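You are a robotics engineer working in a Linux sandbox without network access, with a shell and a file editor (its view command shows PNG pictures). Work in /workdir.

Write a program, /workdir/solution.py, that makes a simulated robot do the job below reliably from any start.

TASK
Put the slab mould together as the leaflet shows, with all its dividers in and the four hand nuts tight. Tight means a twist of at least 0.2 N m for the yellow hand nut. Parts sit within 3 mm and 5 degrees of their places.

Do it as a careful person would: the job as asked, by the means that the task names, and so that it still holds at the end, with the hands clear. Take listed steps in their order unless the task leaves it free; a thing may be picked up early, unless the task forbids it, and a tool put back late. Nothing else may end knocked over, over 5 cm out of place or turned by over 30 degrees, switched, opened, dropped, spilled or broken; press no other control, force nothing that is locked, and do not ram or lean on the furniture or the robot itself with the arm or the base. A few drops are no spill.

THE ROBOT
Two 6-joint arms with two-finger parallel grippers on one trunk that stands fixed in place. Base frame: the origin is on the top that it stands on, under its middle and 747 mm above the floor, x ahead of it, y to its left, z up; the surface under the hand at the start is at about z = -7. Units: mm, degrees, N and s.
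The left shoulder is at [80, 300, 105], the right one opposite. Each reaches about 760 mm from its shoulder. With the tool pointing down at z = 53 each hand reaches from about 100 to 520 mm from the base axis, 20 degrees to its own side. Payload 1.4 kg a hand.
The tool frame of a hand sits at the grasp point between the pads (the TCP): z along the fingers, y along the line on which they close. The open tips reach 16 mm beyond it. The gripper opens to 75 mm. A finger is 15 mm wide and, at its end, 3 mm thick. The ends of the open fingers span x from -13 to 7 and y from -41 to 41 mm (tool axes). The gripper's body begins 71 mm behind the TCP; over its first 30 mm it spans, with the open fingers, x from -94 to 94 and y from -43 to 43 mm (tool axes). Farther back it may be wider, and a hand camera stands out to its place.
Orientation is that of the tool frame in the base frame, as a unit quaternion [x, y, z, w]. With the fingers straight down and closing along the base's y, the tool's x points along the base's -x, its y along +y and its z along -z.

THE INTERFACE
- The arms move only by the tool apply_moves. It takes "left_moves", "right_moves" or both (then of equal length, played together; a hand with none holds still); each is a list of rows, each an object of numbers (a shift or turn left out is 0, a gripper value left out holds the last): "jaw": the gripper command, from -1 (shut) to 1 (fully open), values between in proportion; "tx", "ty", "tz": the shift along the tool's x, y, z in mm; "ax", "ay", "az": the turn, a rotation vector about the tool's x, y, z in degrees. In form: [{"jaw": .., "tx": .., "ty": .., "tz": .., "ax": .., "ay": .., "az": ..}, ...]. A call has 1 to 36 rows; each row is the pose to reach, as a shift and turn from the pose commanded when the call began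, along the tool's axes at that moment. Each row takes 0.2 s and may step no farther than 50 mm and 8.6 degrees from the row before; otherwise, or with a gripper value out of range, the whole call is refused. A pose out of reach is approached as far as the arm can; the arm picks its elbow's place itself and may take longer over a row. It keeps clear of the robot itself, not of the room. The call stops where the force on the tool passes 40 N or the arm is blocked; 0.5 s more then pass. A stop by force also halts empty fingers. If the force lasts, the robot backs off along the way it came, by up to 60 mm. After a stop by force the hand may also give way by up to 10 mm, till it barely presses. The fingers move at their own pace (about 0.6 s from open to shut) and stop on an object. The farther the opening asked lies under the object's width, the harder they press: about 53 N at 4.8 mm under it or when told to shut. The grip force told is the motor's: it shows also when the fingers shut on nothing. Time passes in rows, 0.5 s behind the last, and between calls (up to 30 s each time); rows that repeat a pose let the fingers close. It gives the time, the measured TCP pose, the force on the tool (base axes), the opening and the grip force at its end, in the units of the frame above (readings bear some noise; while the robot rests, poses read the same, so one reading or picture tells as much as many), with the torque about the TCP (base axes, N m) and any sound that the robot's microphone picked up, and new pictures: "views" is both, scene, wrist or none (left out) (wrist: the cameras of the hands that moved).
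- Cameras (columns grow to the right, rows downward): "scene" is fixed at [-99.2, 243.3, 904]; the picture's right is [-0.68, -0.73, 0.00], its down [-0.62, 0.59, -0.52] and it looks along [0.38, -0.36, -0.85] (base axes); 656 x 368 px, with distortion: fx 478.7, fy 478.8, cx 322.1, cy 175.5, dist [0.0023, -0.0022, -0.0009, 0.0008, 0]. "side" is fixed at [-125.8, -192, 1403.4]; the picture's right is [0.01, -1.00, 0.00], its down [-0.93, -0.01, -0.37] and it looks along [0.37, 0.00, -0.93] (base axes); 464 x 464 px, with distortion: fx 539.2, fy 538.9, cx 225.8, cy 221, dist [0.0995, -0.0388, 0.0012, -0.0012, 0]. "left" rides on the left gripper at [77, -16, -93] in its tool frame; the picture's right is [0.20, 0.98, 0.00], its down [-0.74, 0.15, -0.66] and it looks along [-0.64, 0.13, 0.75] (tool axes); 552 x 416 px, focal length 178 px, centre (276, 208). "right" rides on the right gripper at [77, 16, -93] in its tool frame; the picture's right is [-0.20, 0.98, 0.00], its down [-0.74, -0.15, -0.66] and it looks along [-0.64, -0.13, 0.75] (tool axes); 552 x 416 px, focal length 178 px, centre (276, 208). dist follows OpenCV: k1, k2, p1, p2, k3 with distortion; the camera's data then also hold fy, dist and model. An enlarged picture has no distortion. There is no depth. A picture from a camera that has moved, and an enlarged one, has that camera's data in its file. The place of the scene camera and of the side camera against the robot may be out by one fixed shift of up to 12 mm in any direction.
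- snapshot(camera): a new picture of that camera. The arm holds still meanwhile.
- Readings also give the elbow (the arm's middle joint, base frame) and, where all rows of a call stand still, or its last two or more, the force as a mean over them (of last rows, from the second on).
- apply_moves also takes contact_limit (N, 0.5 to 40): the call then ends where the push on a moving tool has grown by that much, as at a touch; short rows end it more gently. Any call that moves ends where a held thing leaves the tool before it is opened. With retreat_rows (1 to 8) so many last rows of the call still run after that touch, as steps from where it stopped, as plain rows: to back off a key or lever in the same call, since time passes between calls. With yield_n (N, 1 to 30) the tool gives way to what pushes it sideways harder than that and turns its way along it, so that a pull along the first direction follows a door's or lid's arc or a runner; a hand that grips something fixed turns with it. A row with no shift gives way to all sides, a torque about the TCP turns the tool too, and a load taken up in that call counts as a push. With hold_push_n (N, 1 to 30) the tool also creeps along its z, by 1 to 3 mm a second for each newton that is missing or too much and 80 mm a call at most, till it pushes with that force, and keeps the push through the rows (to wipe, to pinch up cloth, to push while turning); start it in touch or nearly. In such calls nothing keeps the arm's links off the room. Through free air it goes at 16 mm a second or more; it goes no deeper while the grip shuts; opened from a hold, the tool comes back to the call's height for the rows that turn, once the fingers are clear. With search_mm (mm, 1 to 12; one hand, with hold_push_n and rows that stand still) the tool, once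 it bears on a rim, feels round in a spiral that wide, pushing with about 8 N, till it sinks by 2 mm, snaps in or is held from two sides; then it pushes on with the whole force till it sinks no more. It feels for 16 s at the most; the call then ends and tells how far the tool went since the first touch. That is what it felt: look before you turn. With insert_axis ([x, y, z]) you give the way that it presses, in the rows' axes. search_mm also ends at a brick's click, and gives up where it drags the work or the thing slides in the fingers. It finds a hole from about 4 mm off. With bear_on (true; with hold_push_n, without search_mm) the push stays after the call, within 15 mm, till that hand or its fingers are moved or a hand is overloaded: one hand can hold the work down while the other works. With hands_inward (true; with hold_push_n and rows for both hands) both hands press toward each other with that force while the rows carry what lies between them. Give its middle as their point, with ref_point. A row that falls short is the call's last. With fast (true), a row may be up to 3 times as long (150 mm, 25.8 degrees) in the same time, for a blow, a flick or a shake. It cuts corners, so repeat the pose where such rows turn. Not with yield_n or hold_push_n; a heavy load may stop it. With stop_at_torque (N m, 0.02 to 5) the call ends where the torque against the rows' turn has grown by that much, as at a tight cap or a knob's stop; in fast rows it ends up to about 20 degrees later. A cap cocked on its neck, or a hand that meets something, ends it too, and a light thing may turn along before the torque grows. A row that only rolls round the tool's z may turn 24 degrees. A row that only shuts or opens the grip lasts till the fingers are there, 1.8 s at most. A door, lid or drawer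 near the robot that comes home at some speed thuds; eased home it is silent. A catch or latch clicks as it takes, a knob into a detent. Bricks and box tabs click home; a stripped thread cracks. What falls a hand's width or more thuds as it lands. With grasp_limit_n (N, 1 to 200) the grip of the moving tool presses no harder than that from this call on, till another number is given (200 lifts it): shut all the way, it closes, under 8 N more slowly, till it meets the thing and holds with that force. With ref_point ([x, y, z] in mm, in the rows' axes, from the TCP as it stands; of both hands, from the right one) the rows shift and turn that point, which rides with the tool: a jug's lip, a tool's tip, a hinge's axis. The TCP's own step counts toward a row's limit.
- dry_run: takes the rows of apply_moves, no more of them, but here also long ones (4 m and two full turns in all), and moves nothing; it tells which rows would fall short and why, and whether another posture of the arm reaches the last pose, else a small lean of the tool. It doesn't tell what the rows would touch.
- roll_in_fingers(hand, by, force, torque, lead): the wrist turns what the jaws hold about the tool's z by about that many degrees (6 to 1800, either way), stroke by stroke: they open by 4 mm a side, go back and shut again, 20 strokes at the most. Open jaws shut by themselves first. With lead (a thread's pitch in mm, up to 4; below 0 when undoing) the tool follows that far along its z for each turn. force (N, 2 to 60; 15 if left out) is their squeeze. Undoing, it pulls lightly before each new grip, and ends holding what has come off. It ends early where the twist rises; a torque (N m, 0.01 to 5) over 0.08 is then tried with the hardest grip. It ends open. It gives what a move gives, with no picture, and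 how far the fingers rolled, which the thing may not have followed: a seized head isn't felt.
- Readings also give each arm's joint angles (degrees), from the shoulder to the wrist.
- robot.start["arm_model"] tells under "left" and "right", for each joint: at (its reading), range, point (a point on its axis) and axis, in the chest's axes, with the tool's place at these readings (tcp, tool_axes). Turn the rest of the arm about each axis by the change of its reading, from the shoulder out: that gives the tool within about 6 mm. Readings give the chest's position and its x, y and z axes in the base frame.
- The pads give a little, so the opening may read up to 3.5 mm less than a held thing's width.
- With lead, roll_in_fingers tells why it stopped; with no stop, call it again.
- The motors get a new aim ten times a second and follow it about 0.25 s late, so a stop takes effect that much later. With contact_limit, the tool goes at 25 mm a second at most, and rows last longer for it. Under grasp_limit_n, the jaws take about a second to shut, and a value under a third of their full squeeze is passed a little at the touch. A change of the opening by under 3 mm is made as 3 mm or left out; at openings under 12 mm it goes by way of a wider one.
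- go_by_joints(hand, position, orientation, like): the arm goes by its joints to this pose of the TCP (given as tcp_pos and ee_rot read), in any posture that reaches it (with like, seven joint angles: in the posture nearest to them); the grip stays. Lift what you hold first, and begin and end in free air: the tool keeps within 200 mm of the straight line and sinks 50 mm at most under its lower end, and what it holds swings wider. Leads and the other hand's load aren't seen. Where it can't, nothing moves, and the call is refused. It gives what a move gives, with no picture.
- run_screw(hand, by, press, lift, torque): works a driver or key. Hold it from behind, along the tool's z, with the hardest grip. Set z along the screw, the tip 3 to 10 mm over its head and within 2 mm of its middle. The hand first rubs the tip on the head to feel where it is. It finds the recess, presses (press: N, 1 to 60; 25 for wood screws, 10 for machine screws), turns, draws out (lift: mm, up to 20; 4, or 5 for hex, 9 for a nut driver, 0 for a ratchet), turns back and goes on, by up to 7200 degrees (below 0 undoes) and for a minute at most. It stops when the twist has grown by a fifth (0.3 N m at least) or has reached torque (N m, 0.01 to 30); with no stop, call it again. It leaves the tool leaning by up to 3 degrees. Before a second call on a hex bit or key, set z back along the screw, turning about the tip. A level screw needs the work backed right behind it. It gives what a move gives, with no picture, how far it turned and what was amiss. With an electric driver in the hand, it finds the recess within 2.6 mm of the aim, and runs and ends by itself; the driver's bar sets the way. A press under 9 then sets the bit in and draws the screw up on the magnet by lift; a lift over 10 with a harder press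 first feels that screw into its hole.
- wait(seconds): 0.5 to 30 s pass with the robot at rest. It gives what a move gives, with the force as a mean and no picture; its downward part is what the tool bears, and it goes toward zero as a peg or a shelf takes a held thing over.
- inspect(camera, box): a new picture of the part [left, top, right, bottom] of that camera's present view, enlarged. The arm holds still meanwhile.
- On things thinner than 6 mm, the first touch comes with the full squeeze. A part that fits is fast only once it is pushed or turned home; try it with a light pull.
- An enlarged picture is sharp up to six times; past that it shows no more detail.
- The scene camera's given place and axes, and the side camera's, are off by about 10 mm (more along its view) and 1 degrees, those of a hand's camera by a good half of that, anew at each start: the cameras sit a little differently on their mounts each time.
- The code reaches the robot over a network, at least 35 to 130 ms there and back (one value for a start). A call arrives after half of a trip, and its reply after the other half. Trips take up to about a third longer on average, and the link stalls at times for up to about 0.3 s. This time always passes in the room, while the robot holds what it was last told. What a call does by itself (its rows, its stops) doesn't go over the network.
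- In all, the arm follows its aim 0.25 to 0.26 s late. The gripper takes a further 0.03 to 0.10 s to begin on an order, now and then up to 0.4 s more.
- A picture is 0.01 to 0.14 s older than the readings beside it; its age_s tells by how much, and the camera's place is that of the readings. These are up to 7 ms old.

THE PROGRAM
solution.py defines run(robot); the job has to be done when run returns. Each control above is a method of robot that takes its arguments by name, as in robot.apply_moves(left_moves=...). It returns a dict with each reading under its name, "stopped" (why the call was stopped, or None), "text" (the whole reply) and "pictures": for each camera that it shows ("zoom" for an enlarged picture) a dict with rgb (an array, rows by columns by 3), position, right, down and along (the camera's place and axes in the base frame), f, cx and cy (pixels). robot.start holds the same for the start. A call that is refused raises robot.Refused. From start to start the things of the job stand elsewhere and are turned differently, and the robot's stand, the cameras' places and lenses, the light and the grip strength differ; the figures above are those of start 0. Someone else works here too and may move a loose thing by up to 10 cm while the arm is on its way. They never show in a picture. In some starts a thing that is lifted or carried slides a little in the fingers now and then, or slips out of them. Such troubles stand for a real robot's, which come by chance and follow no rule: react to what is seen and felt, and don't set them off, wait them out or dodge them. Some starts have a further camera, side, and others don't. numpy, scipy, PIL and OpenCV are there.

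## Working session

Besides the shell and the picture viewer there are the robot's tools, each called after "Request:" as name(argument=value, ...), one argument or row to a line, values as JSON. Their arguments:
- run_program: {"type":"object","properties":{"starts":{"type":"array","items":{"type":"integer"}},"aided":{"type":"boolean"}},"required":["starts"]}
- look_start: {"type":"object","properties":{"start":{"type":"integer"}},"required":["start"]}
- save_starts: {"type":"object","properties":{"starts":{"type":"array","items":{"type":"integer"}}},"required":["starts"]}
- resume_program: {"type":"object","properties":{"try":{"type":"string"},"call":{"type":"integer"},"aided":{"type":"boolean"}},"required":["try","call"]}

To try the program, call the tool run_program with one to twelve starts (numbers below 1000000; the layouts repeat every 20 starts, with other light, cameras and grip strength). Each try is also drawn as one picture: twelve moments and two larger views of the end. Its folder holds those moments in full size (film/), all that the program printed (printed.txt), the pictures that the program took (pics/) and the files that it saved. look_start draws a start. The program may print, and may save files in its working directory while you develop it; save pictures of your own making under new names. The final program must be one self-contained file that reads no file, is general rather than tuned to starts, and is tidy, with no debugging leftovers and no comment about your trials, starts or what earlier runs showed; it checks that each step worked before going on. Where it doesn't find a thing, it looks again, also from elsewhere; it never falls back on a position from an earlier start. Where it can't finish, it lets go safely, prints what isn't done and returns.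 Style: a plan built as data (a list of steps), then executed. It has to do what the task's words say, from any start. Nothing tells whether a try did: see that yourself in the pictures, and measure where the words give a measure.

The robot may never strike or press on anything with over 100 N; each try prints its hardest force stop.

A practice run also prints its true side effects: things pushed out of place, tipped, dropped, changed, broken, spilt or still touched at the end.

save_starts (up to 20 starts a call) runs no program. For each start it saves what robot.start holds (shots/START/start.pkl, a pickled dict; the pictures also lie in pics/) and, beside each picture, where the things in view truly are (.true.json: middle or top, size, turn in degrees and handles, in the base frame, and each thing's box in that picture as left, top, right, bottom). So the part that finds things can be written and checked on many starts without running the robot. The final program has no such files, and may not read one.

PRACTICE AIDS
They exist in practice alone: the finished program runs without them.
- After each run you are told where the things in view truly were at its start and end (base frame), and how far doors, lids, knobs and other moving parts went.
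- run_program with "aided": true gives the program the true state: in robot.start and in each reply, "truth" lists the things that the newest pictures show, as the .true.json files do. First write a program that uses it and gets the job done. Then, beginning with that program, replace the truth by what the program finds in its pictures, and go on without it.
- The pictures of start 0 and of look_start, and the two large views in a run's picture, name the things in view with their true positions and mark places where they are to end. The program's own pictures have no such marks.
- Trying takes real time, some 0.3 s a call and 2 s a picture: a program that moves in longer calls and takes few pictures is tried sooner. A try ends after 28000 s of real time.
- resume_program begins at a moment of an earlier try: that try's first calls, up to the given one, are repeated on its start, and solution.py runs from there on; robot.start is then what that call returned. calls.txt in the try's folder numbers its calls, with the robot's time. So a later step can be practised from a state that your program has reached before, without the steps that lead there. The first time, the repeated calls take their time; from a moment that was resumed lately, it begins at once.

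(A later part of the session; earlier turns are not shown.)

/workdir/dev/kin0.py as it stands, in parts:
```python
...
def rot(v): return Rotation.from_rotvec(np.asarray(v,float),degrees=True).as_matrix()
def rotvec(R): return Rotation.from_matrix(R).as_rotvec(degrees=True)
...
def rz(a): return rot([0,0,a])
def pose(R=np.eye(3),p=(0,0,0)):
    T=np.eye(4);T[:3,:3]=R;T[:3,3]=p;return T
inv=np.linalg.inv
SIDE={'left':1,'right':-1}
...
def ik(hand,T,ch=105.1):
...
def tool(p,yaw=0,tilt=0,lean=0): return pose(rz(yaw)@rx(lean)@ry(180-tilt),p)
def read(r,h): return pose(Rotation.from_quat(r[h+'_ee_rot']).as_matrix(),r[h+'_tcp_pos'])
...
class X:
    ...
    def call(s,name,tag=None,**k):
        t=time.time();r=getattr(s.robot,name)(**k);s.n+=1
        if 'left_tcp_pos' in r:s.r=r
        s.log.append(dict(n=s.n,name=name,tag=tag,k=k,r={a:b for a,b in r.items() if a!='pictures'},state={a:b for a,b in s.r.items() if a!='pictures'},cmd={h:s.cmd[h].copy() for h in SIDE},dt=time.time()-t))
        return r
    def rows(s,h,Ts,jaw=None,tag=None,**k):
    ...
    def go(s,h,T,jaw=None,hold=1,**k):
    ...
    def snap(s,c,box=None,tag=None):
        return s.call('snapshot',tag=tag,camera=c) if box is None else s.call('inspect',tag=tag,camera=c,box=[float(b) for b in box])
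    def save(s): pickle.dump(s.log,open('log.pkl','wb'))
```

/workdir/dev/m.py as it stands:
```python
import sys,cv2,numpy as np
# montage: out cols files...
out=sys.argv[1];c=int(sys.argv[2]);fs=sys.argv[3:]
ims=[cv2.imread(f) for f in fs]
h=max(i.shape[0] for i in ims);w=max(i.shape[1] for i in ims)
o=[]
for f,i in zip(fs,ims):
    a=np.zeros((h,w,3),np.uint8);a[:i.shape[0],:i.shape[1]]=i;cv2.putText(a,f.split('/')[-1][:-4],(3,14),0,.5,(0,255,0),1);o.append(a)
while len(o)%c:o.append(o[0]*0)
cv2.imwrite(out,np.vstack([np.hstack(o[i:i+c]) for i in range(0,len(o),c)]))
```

View /workdir/tmp/a.png

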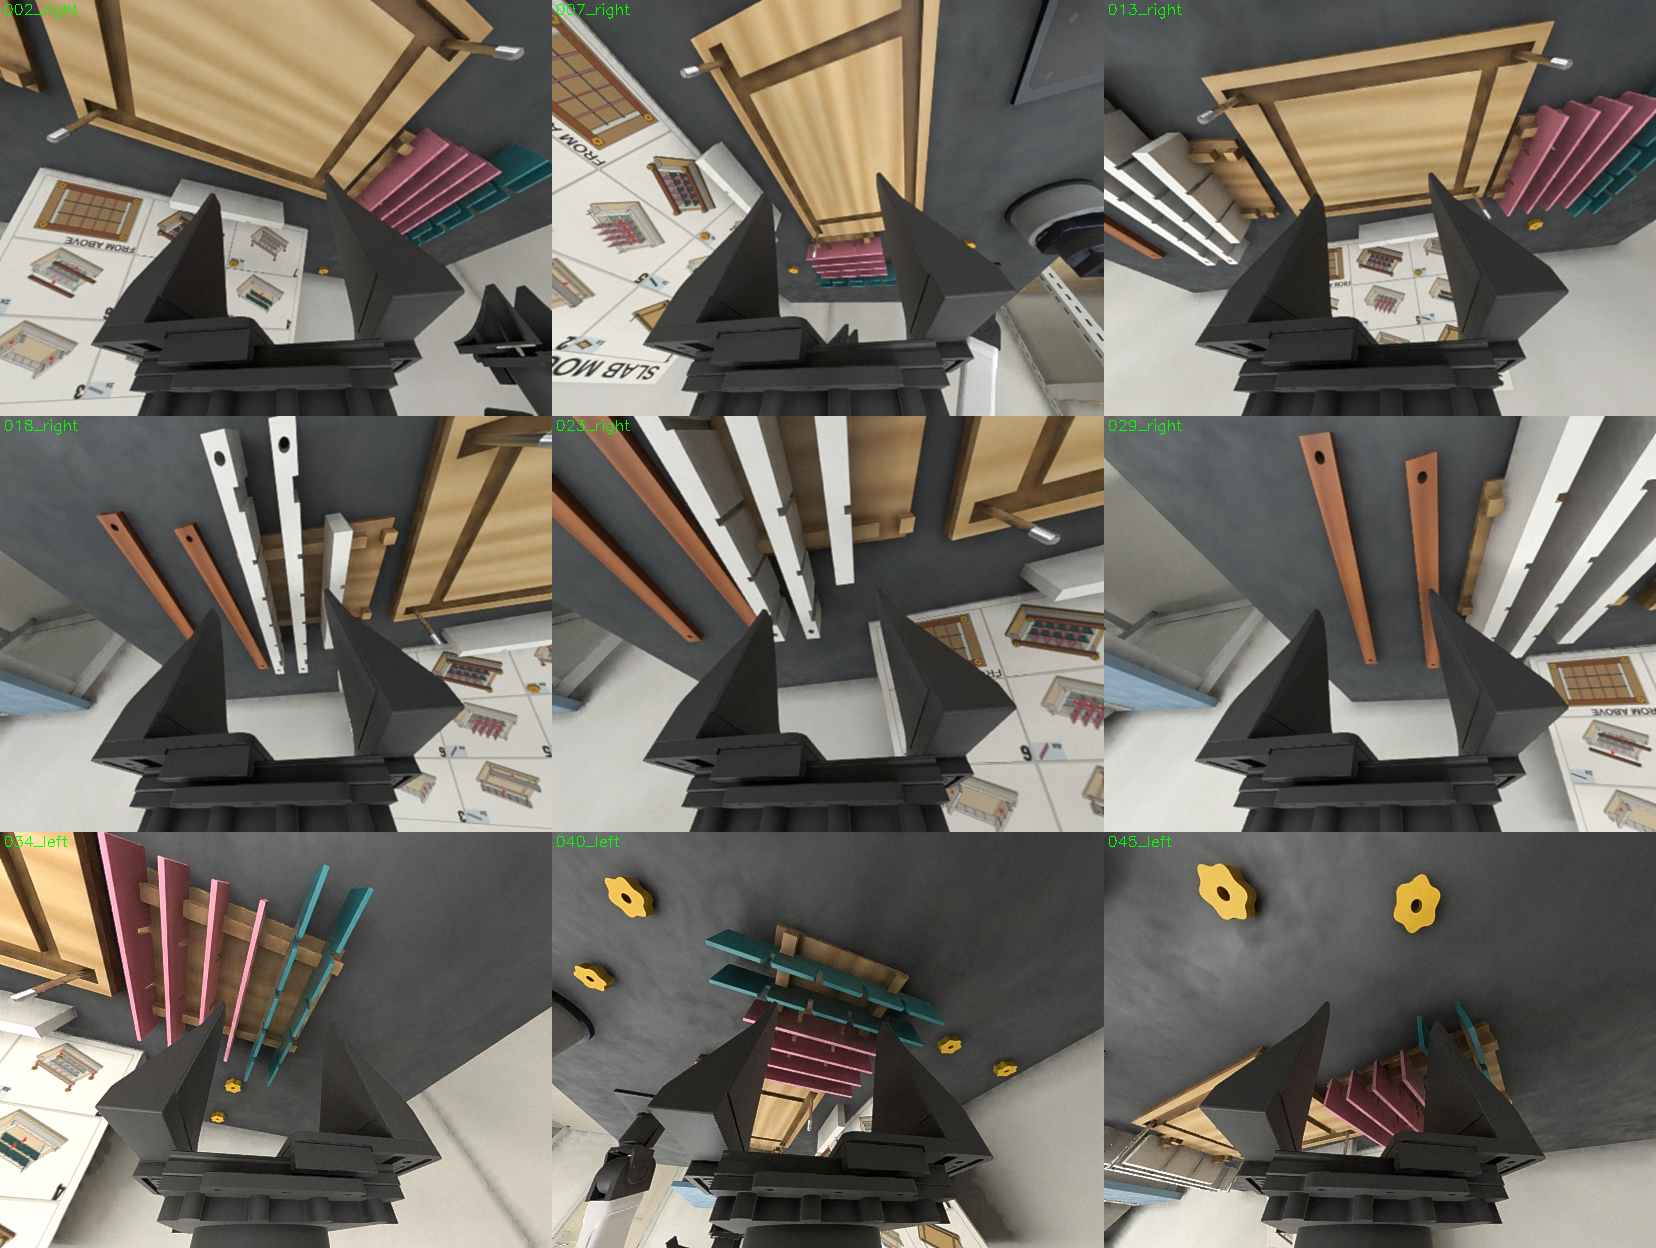

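```bash
cd /workdir; ls runs/004_start0/pics/*.png | xargs -n1 basename | tr '\n' ' '; cd runs/004_start0/pics; python3 /workdir/dev/m.py /workdir/tmp/a.png 3 008_zoom.png 009_zoom.png 021_zoom.png 026_zoom.png 032_zoom.png 037_zoom.png 043_zoom.png 048_zoom.png 035_zoom.png
```

```text
000_left.png 000_right.png 000_scene.png 000_side.png 002_right.png 003_zoom.png 004_zoom.png 005_zoom.png 007_right.png 008_zoom.png 009_zoom.png 010_zoom.png 013_right.png 014_zoom.png 015_zoom.png 016_zoom.png 018_right.png 019_zoom.png 020_zoom.png 021_zoom.png 023_right.png 024_zoom.png 025_zoom.png 027_zoom.png 029_right.png 030_zoom.png 031_zoom.png 032_zoom.png 034_left.png 035_zoom.png 036_zoom.png 037_zoom.png 040_left.png 041_zoom.png 042_zoom.png 043_zoom.png 045_left.png 046_zoom.png 047_zoom.png 048_zoom.png [ WARN:0@0.053] global loadsave.cpp:275 findDecoder imread_('026_zoom.png'): can't open/read file: check file path/integrity
Traceback (most recent call last):
  File "/workdir/dev/m.py", line 5, in <module>
    h=max(i.shape[0] for i in ims);w=max(i.shape[1] for i in ims)
  File "/workdir/dev/m.py", line 5, in <genexpr>
    h=max(i.shape[0] for i in ims);w=max(i.shape[1] for i in ims)
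          ^^^^^^^
AttributeError: 'NoneType' object has no attribute 'shape'
```

View /workdir/tmp/a.png

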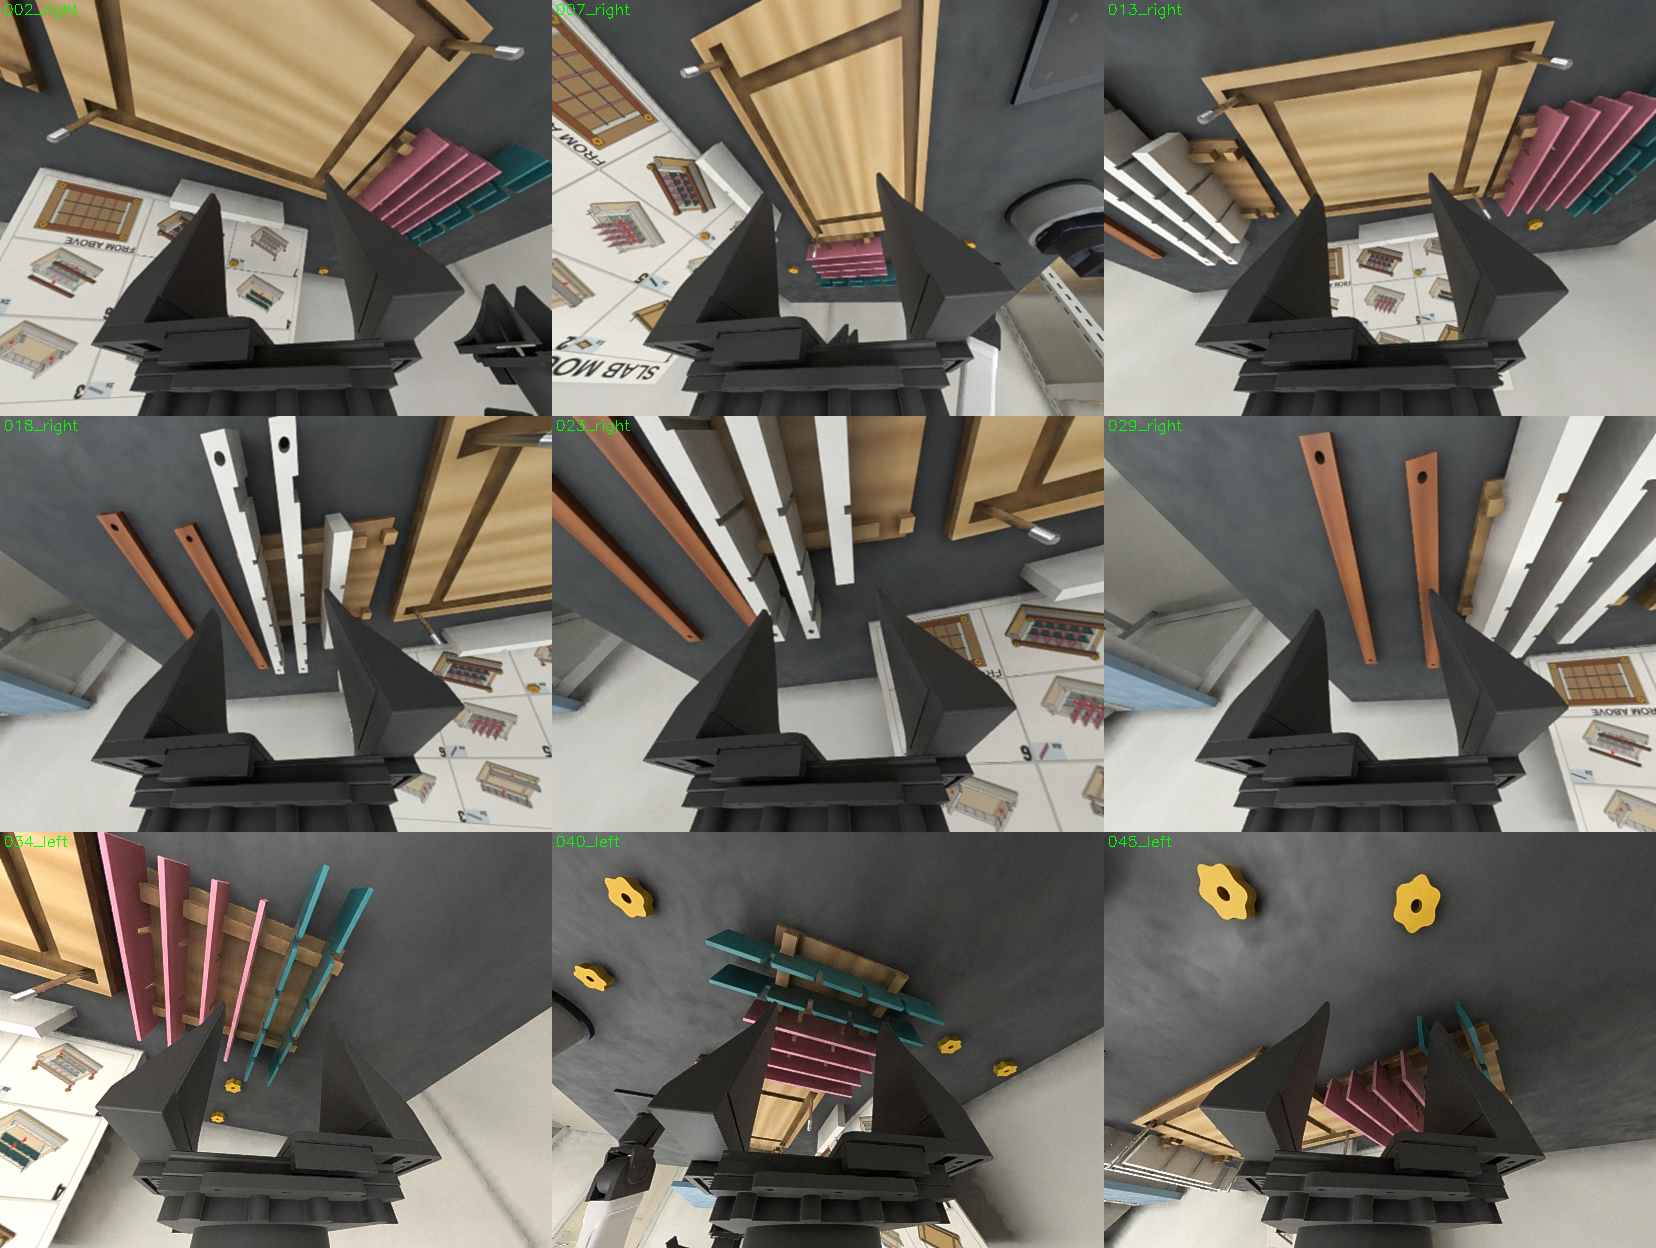

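```bash
cd /workdir/runs/004_start0/pics; python3 /workdir/dev/m.py /workdir/tmp/a.png 3 008_zoom.png 024_zoom.png 021_zoom.png 025_zoom.png 032_zoom.png 037_zoom.png 043_zoom.png 048_zoom.png 035_zoom.png; sed -n 9,14p ../calls.txt; df -h /workdir | tail -1
```

```text
9 4.4 s inspect
10 4.5 s inspect
11 7.4 s apply_moves
12 7.5 s snapshot
13 7.5 s inspect
14 7.6 s inspect
/dev/vda        252G  1.6G   80G   2% /
```

View /workdir/tmp/a.png

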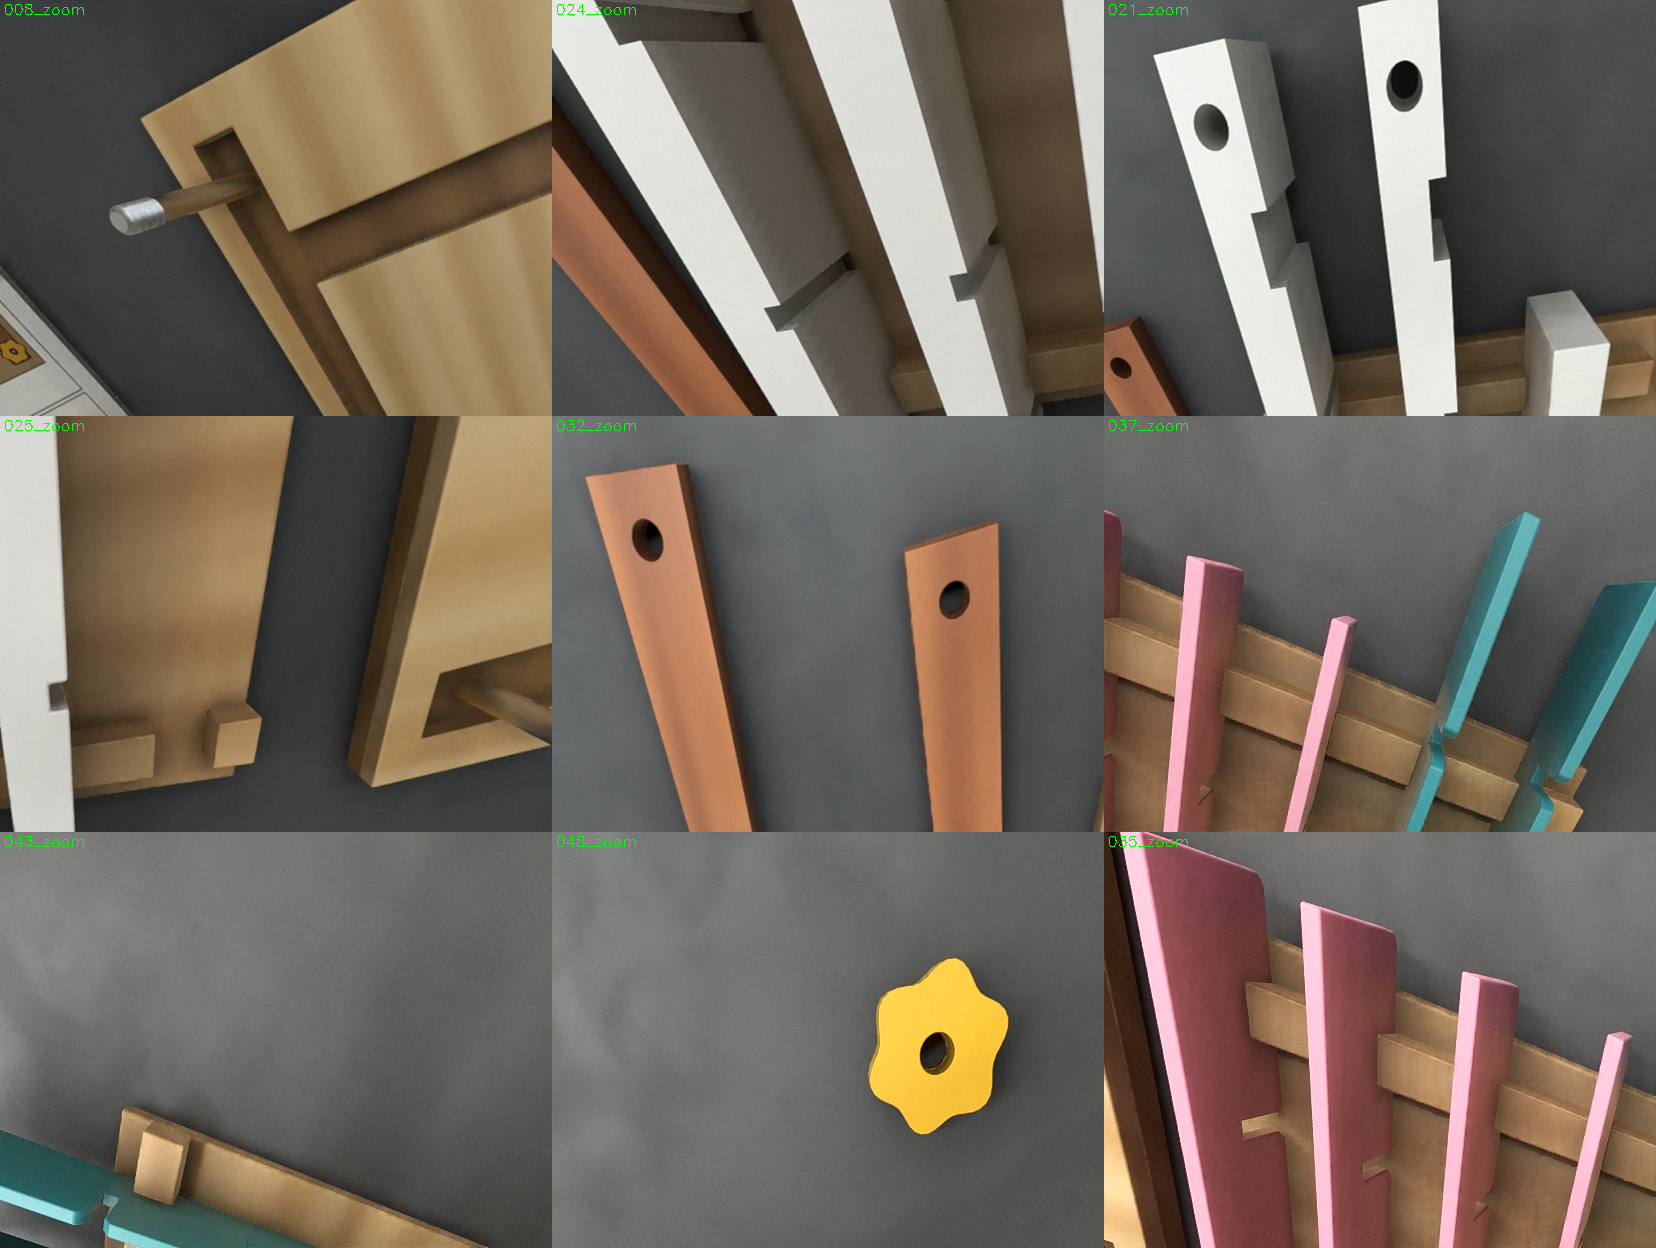

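```bash
cd /workdir; cat > tmp/t.py <<'E'
import sys;sys.path.insert(0,'dev')
from kin0 import *
out=[]
for h in SIDE:
  A=[];Cs=[]
  for s in range(40):
    d=pickle.load(open(f'shots/{s}/start.pkl','rb'))
    p=d['pictures'][h];A.append(p['rgb'].astype(float))
    C=inv(read(d,h))@pose(np.array([p['right'],p['down'],p['along']]).T,p['position']);Cs.append([*C[:3,3],*rotvec(C[:3,:3])])
  print(np.mean(Cs,0).round(2),np.std(Cs,0).round(2))
  A=np.array(A)
  out.append(np.hstack([A.mean(0),np.stack([A[0,:,:,1],A[20,:,:,1],A[1,:,:,1]],-1),np.stack([A[3,:,:,1],A[4,:,:,1],A[5,:,:,1]],-1)]))
cv2.imwrite('tmp/a.png',(np.vstack(out)[:,:,::-1]/255)**.6*255)
E
python3 tmp/t.py
```

```text
[ 78.34 -15.38 -91.89 -34.36 -27.96  74.71] [0.75 0.25 0.64 0.07 0.08 0.07]
[ 77.5   15.4  -93.63 -29.5  -36.26  96.82] [0.24 0.21 0.22 0.06 0.08 0.06][ WARN:0@1.285] global loadsave.cpp:1063 imwrite_ Unsupported depth image for selected encoder is fallbacked to CV_8U.
```

View /workdir/tmp/a.png

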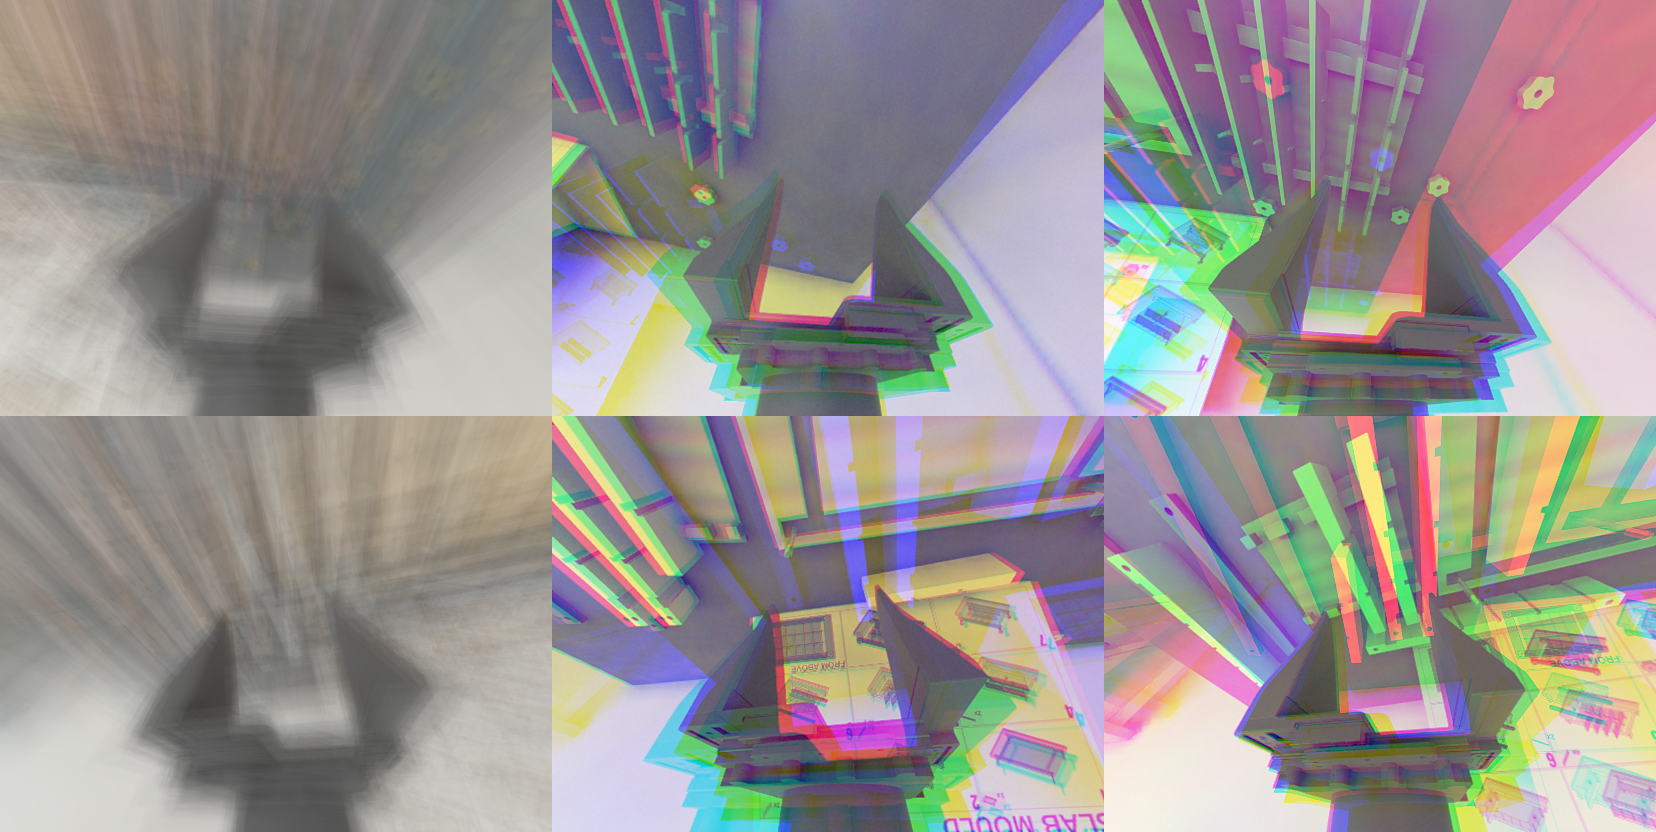

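```bash
cd /workdir; cat > dev/vis0.py <<'E'
from kin0 import *
import itertools
class View:
    def __init__(s,pic):
        s.rgb=np.asarray(pic['rgb']);s.img=s.rgb.astype(np.float32)
        s.f=pic['f'];s.c=np.array([pic['cx'],pic['cy']])-0.5
        U,_,V=np.linalg.svd(np.array([pic['right'],pic['down'],pic['along']],float).T)
        s.T=pose(U@V,pic['position']);s.h,s.w=s.rgb.shape[:2]
    def px(s,P): return P[...,:2]/np.maximum(P[...,2:],1)*s.f+s.c
    def ray(s,uv): uv=np.asarray(uv,float);return np.concatenate([(uv-s.c)/s.f,np.ones(uv.shape[:-1]+(1,))],-1)
    def plane(s,uv,z,T=None):
        T=s.T if T is None else T
        d=s.ray(uv)@T[:3,:3].T;return T[:3,3]+d*((z-T[2,3])/d[...,2:])
def load(path):
    d=json.load(open(path+'.json'));d['rgb']=cv2.imread(path+'.png')[:,:,::-1].copy();return View(d)
def apply(T,P): return P@T[:3,:3].T+T[:3,3]
class Shape:
    def __init__(s,boxes,step=3,rings=()):
        s.boxes=B=np.array(boxes,float).reshape(-1,3,2);B.sort(axis=2)
        s.cuts=cuts=[np.unique(B[:,a].round(6)) for a in range(3)]
        mid=np.stack(np.meshgrid(*[(c[1:]+c[:-1])/2 for c in cuts],indexing='ij'),-1)
        full=np.pad(((mid[...,None,:]>B[:,:,0])&(mid[...,None,:]<B[:,:,1])).all(-1).any(-1),1)
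        P=[];D=[];N=[]
        for a in range(3):
            b,c=(a+1)%3,(a+2)%3;F=full.transpose(a,b,c)
            for i,j,k in itertools.product(range(len(cuts[a])-1),range(len(cuts[b])),range(len(cuts[c]))):
                q=F[i+1,j:j+2,k:k+2]
                if q.sum()!=1:continue
                u,v=np.argwhere(q)[0];lo,hi=cuts[a][i:i+2];n=max(1,int(round((hi-lo)/step)))
                for t in (np.arange(n)+.5)/n:
                    p=np.zeros(3);p[[a,b,c]]=lo+t*(hi-lo),cuts[b][j],cuts[c][k]
                    o=np.zeros(3);o[[b,c]]=1-2*u,1-2*v
                    P.append(p);D.append(np.eye(3)[a]);N.append(o)
        s.nb=len(P)
        for x,y,z,r in rings:
            for t in np.arange(24)*np.pi/12:
                P.append([x+r*np.cos(t),y+r*np.sin(t),z]);D.append([-np.sin(t),np.cos(t),0]);N.append([0,0,1])
        s.P,s.D,s.N=map(np.array,(P,D,N))
def hidden(P,eye,B):
    d=P-eye;d=1/np.where(abs(d)<1e-9,1e-9,d)
    a=(B[:,:,0]-eye)*d[:,None];b=(B[:,:,1]-eye)*d[:,None]
    t0=np.minimum(a,b).max(-1);t1=np.maximum(a,b).min(-1)
    return ((t0<t1)&(t0<1)&(t1>0)).any(1)
def measure(v,P,D,R,thr=4):
    uv=v.px(P);t=v.px(P+D*.1)-uv;t/=np.linalg.norm(t,axis=1,keepdims=True)+1e-12;n=t[:,::-1]*(1,-1)
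    k=np.arange(-R-2,R+2.1,.5)
    G=(uv[:,None,None]+n[:,None,None]*k[None,None,:,None]+t[:,None,None]*np.array([-1.,0,1])[None,:,None,None]).astype(np.float32).reshape(len(P),-1,2)
    S=cv2.remap(v.img,G,None,cv2.INTER_CUBIC,borderMode=cv2.BORDER_REPLICATE).reshape(len(P),3,len(k),3).mean(1)
    g=np.linalg.norm(S[:,4:]+S[:,3:-1]-S[:,1:-3]-S[:,:-4],axis=-1)/3;k=k[2:-2]
    pk=(g[:,1:-1]>=g[:,:-2])&(g[:,1:-1]>g[:,2:])&(g[:,1:-1]>thr)
    sc=pk*np.sqrt(g[:,1:-1])*np.exp(-.5*(k[1:-1]/(R*.7))**2)
    j=sc.argmax(1)+1;i=np.arange(len(P));a,b,c=g[i,j-1],g[i,j],g[i,j+1]
    off=k[j]+.25*(a-c)/np.minimum(a-2*b+c,-1e-6)
    return uv+n*off[:,None],n,np.where(sc.max(1)>0,np.minimum(b/15,1),0)
def vis(v,sh,C,others=(),ok=None):
    eye=inv(C)[:3,3];Pc=apply(C,sh.P);uv=v.px(Pc)
    m=(Pc[:,2]>10)&(uv>3).all(1)&(uv<(v.w-4,v.h-4)).all(1)&~hidden(sh.P+sh.N*.02,eye,sh.boxes)
    for s2,C2 in others: m&=~hidden(apply(inv(C2)@C,sh.P),inv(C2)[:3,3],s2.boxes)
    if ok is not None:m&=ok(Pc,sh.P)
    return np.flatnonzero(m)
def tw(x): return pose(rot(x[3:6]),x[:3])
def fit(views,sh,C,ranges=(8,5,3,2,2),ok=None,others=()):
    for R in ranges:
        M=[]
        for v in views:
            i=vis(v,sh,C,others,ok)
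            if len(i):M.append((v,i,*measure(v,apply(C,sh.P[i]),sh.D[i]@C[:3,:3].T,R)))
        for it in range(4):
            H=np.eye(6)*.05;g=np.zeros(6);rs=[]
            for v,i,q,n,w in M:
                Pc=apply(C,sh.P[i]);r=((q-v.px(Pc))*n).sum(1)
                a=np.c_[n,-(n*Pc[:,:2]).sum(1)/Pc[:,2]]*(v.f/Pc[:,2:])@C[:3,:3]
                J=np.c_[a,np.cross(sh.P[i],a)*np.pi/180];W=w/(1+(r/(R*.25))**2)**2
                H+=J.T@(J*W[:,None]);g+=J.T@(W*r);rs+=list(r[w>0])
            C=C@tw(np.linalg.solve(H,g))
    return C,M,np.median(np.abs(rs))
def draw(v,sh,C,im=None,ok=None,others=(),k=1):
    if im is None: im=cv2.resize(v.rgb[:,:,::-1],None,fx=k,fy=k,interpolation=cv2.INTER_CUBIC)
    for p in v.px(apply(C,sh.P[vis(v,sh,C,others,ok)])): cv2.circle(im,tuple(np.round(((p+.5)*k-.5)*16).astype(int)),10,(0,255,0),-1,cv2.LINE_AA,4)
    return im
def pnp(v,P,uv):
    K=np.array([[v.f,0,v.c[0]],[0,v.f,v.c[1]],[0,0,1]])
    _,r,t=cv2.solvePnP(np.array(P,float),np.array(uv,float),K,None,flags=cv2.SOLVEPNP_SQPNP);return pose(cv2.Rodrigues(r)[0],t.ravel())
def mont(ims,c,out='tmp/a.png'):
    h=max(i.shape[0] for i in ims);w=max(i.shape[1] for i in ims);o=[]
    for i in ims:
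        a=np.zeros((h,w,3),np.uint8);a[:i.shape[0],:i.shape[1]]=i;o.append(a)
    while len(o)%c:o.append(o[0]*0)
    cv2.imwrite(out,np.vstack([np.hstack(o[i:i+c]) for i in range(0,len(o),c)]))
def rect(v,C,z,x0,x1,y0,y1,k,axes=(0,1,2)):
    X,Y=np.meshgrid(np.arange(x0,x1,1/k),np.arange(y1,y0,-1/k));P=np.zeros(X.shape+(3,));P[...,axes[0]]=X;P[...,axes[1]]=Y;P[...,axes[2]]=z
    return cv2.remap(v.rgb[:,:,::-1],v.px(apply(C,P)).astype(np.float32),None,cv2.INTER_CUBIC)
E
cat > tmp/t.py <<'E'
import sys;sys.path.insert(0,'dev')
from vis0 import *
v=load('runs/003_start0/pics/007_zoom')
o=np.array([1312,464])
c=v.plane(np.array([[1444,660],[1693,492],[1837,614],[1587,811]])-o,7)
print(c,np.linalg.norm(c-np.roll(c,1,0),axis=1),c.mean(0))
c=v.plane(np.array([[1507,649],[1669,534],[1778,629],[1612,757]])-o,7)
print(c,np.linalg.norm(c-np.roll(c,1,0),axis=1),c.mean(0))
for z in (70,80,90):
  c=v.plane(np.array([[1469,624],[1690,473],[1817,580],[1592,753]])-o,z)
  print(np.linalg.norm(c-np.roll(c,1,0),axis=1),c.mean(0))
E
python3 tmp/t.py
sed -i "s/r={a:b for a,b in r.items() if a!='pictures'},state/r={a:b for a,b in r.items() if a!='pictures'},pics=r.get('pictures'),state/" dev/kin0.py
cat dev/kin0.py > solution.py; cat >> solution.py <<'E'
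def run(robot):
    x=X(robot)
    rng=np.random.default_rng(1)
    h='right'
    def look(tag):
        x.snap(h,tag=tag);x.snap(h,[138,0,414,208],tag=tag)
    x.go('left',tool((200,550,130),60,0))
    n=0
    while n<36:
        yaw=rng.uniform(-80,130);tilt=rng.uniform(-5,25);lean=rng.uniform(-8,8)
        R=rz(yaw)
        p=np.array([285,-200,0])+R@[-30-tilt*3,0,0]+[rng.uniform(-70,70),rng.uniform(-90,110),rng.uniform(125,165)]
        T=tool(p,yaw,tilt,lean);q=ik(h,T)
        if q is None or abs(q[3])>85 or abs(q[5])>115 or q[1]<-25:continue
        x.go(h,T);look('cal');n+=1
    T=tool((300,-200,130),80,10)
    x.go(h,T);look('s')
    for ax in range(6):
        st=1 if ax<3 else .5
        for d in [1,2,3,4,5,6,5,4,3,2,1,0,-1,-2,-3,-4,-2,0]:
            v=np.zeros(6);v[ax]=d*st
            x.rows(h,[pose(rot(v[3:])@T[:3,:3],T[:3,3]+v[:3])]);x.snap(h,[92,0,460,277],tag=f'step{ax}')
    x.save()
E
```

```text
[[ 397.84169355  -17.86809175    7.        ]
 [ 379.1270816  -343.93949918    7.        ]
 [ 172.11513271 -336.08217311    7.        ]
 [ 187.75985453  -11.64669384    7.        ]] [210.17393958 326.60802109 207.16101118 324.81246517] [ 284.2109406  -177.38411447    7.        ]
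[[ 365.58621158  -70.47299886    7.        ]
 [ 356.88684942 -285.26213566    7.        ]
 [ 200.38380347 -280.12568418    7.        ]
 [ 211.15791064  -64.6984521     7.        ]] [154.53622722 214.96523483 156.58731279 215.69648514] [ 283.50369378 -175.1398177     7.        ]
[173.65582875 277.84222537 173.97792548 278.23107985] [ 284.21584958 -175.78151733   70.        ]
[171.57362457 274.51078382 171.89185922 274.89497577] [ 279.61853723 -170.75655908   80.        ]
[169.49142039 271.17934227 169.80579297 271.5588717 ] [ 275.02122489 -165.73160084   90.        ]
```

Request:
run_program(
  starts=[0],
)

```text
start 0: the program ran to its end; ended at 200 s after 328 calls; force stops 0; side effects: none; picture: runs/006_start0/film.png
truly, at the start (base frame, mm): long mould wall middle [295.0, -516.0, 25.0], turned -8.0 degrees; short mould wall middle [307.0, -432.0, 25.0], turned -8.0 degrees; long mould wall middle [301.0, -474.0, 25.0], turned -8.0 degrees; short mould wall middle [462.0, -169.0, 17.0], turned -88.0 degrees; long divider middle [352.0, 179.0, 21.0], turned -1.0 degrees; long divider middle [352.0, 147.0, 21.0], turned -1.0 degrees; short divider middle [352.0, 115.0, 21.0], turned -1.0 degrees; short divider middle [351.0, 83.0, 21.0], turned -1.0 degrees; short divider middle [351.0, 51.0, 21.0], turned -1.0 degrees; short divider middle [351.0, 19.0, 21.0], turned -1.0 degrees; clamp bar middle [344.0, -581.0, -1.0], turned -3.0 degrees; clamp bar middle [309.0, -671.0, -1.0], turned 168.0 degrees; yellow hand nut middle [656.0, 122.0, 0.0], turned 48.0 degrees; yellow hand nut middle [534.0, 135.0, 0.0], turned -132.0 degrees; yellow hand nut middle [102.0, 86.0, 0.0], turned 29.0 degrees; yellow hand nut middle [166.0,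 179.0, 0.0], turned -8.0 degrees
truly, at the end (base frame, mm): long mould wall middle [295.0, -516.0, 25.0], turned -8.0 degrees; short mould wall middle [307.0, -432.0, 25.0], turned -8.0 degrees; long mould wall middle [301.0, -474.0, 25.0], turned -8.0 degrees; short mould wall middle [462.0, -169.0, 17.0], turned -88.0 degrees; long divider middle [352.0, 179.0, 21.0], turned -1.0 degrees; long divider middle [352.0, 147.0, 21.0], turned -1.0 degrees; short divider middle [352.0, 115.0, 21.0], turned -1.0 degrees; short divider middle [351.0, 83.0, 21.0], turned -1.0 degrees; short divider middle [351.0, 51.0, 21.0], turned -1.0 degrees; short divider middle [351.0, 19.0, 21.0], turned -1.0 degrees; clamp bar middle [344.0, -581.0, -1.0], turned -3.0 degrees; clamp bar middle [309.0, -671.0, -1.0], turned 168.0 degrees; yellow hand nut middle [656.0, 122.0, 0.0], turned 48.0 degrees; yellow hand nut middle [534.0, 135.0, 0.0], turned -132.0 degrees; yellow hand nut middle [102.0, 86.0, 0.0], turned 29.0 degrees; yellow hand nut middle [166.0, 179.0, 0.0], turned -8.0 degrees
```

```bash
cd /workdir; cat > dev/geo_base.py <<'E'
import sys;sys.path.insert(0,'dev')
from vis0 import *
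from scipy.optimize import least_squares
import scipy.sparse as sp
log=pickle.load(open('runs/006_start0/log.pkl','rb'))
print('real time',sum(l['dt'] for l in log),np.mean([l['dt'] for l in log if l['name']=='inspect']))
def base(g):
    x1,x2,x3,x4,y1,y2,y3,z1,z2=g
    B=[[(-x4,x4),(-y3,y3),(-z2,-z1)],[(-x1,x1),(-y1,y1),(-z1,0)]]
    for s in(1,-1):B+=[[(s*x2,s*x3),(-y1,y1),(-z1,0)],[(s*x3,s*x4),(-y2,y2),(-z1,0)],[(-x4,x4),(s*y2,s*y3),(-z1,0)]]
    return Shape(B,4)
g=np.array([107,123.5,151.5,163,77.5,94,104.5,4,14]);sh=base(g)
def ok(Pc,P):
    uv=Pc[:,:2]/Pc[:,2:]*178.1+(276,208)
    return uv[:,1]<165+np.maximum(0,abs(uv[:,0]-275)-70)*.7
W=pose(rz(87.3),(284,-177,7))
groups=[[View(log[i]['pics']['right']),View(log[i+1]['pics']['zoom'])] for i,l in enumerate(log) if l['name']=='snapshot' and l['tag']=='cal']
Cs=[];E=np.eye(4)
rng=np.random.default_rng(0)
for vs in groups:
    best=None
    for k in range(6):
        C=tw(rng.normal(size=6)*[3,3,3,1.5,1.5,1.5]*(k>0))@inv(vs[0].T)@W
        C,M,r=fit(vs[:1],sh,C,(16,12,8,5,3,2),ok)
        sc=sum((w*(abs(((q-v.px(apply(C,sh.P[i])))*n).sum(1))<.7)).sum() for v,i,q,n,w in M)/sum(len(m[1]) for m in M)
        if best is None or sc>best[0]:best=(sc,C)
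    Cs.append(best[1]);print(round(best[0],2),end=' ')
for it in range(3):
    sh=base(g);D=[]
    for k,vs in enumerate(groups):
        Cs[k],M,r=fit(vs,sh,Cs[k],(3,2.5),ok);D.append(M)
    def res(x):
        c=[np.r_[-x[3::-1],x[:4]],np.r_[-x[6:3:-1],x[4:7]],np.r_[-x[8],-x[7],0]]
        P=np.stack([np.interp(sh.P[:,a],sh.cuts[a],c[a]) for a in range(3)],1)
        o=[[(x[3]-163)*100]]
        for k,M in enumerate(D):
            C=Cs[k]@tw(x[12+6*k:18+6*k])
            for v,i,q,n,w in M:
                uv=v.px(apply(C,P[i]));uv=(uv-v.c)*(1+x[9])+v.c+x[10:12]
                o.append(((q-uv)*n).sum(1)*w)
        return np.concatenate(o)
    x0=np.r_[g,0,0,0,np.zeros(6*len(D))]
    r=least_squares(res,x0,loss='cauchy',f_scale=.4,max_nfev=10);g=r.x[:9]
    Cs=[C@tw(r.x[12+6*k:18+6*k]) for k,C in enumerate(Cs)]
    print(r.x[:12].round(3),np.median(abs(r.fun[r.fun!=0])))
pickle.dump((g,Cs),open('tmp/base_fit.pkl','wb'))
sh=base(g)
mont([draw(groups[k][1],sh,Cs[k],ok=ok) for k in range(6)],3)
E
time python3 dev/geo_base.py
```

```text
real time 146.9291684627533 0.3473990818549847
0.6 0.64 0.48 0.47 0.49 0.55 0.66 0.55 0.51 0.58 0.59 0.57 0.49 0.71 0.48 0.44 0.42 0.48 0.74 0.45 0.49 0.62 0.62 0.64 0.67 0.55 0.73 0.67 0.45 0.56 0.47 0.71 0.49 0.52 0.63 0.52 [ 1.07497e+02  1.23738e+02  1.52082e+02  1.63000e+02  7.83640e+01
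  9.44530e+01  1.05878e+02  7.56100e+00  1.49240e+01 -3.00000e-03
 -9.00000e-03 -1.19000e-01] 0.1877192948030489
[ 1.07855e+02  1.24118e+02  1.52355e+02  1.63000e+02  7.87780e+01
  9.48640e+01  1.06463e+02  2.94400e+01  1.65390e+01 -0.00000e+00
  1.30000e-02 -5.90000e-02] 0.16292692398275682
[ 1.08011e+02  1.24261e+02  1.52385e+02  1.63000e+02  7.88940e+01
  9.49830e+01  1.06632e+02  2.94140e+01  2.05880e+01  0.00000e+00
  9.00000e-03 -4.20000e-02] 0.15819124875088109
real	0m33.397s
user	0m38.011s
sys	0m2.486s
```

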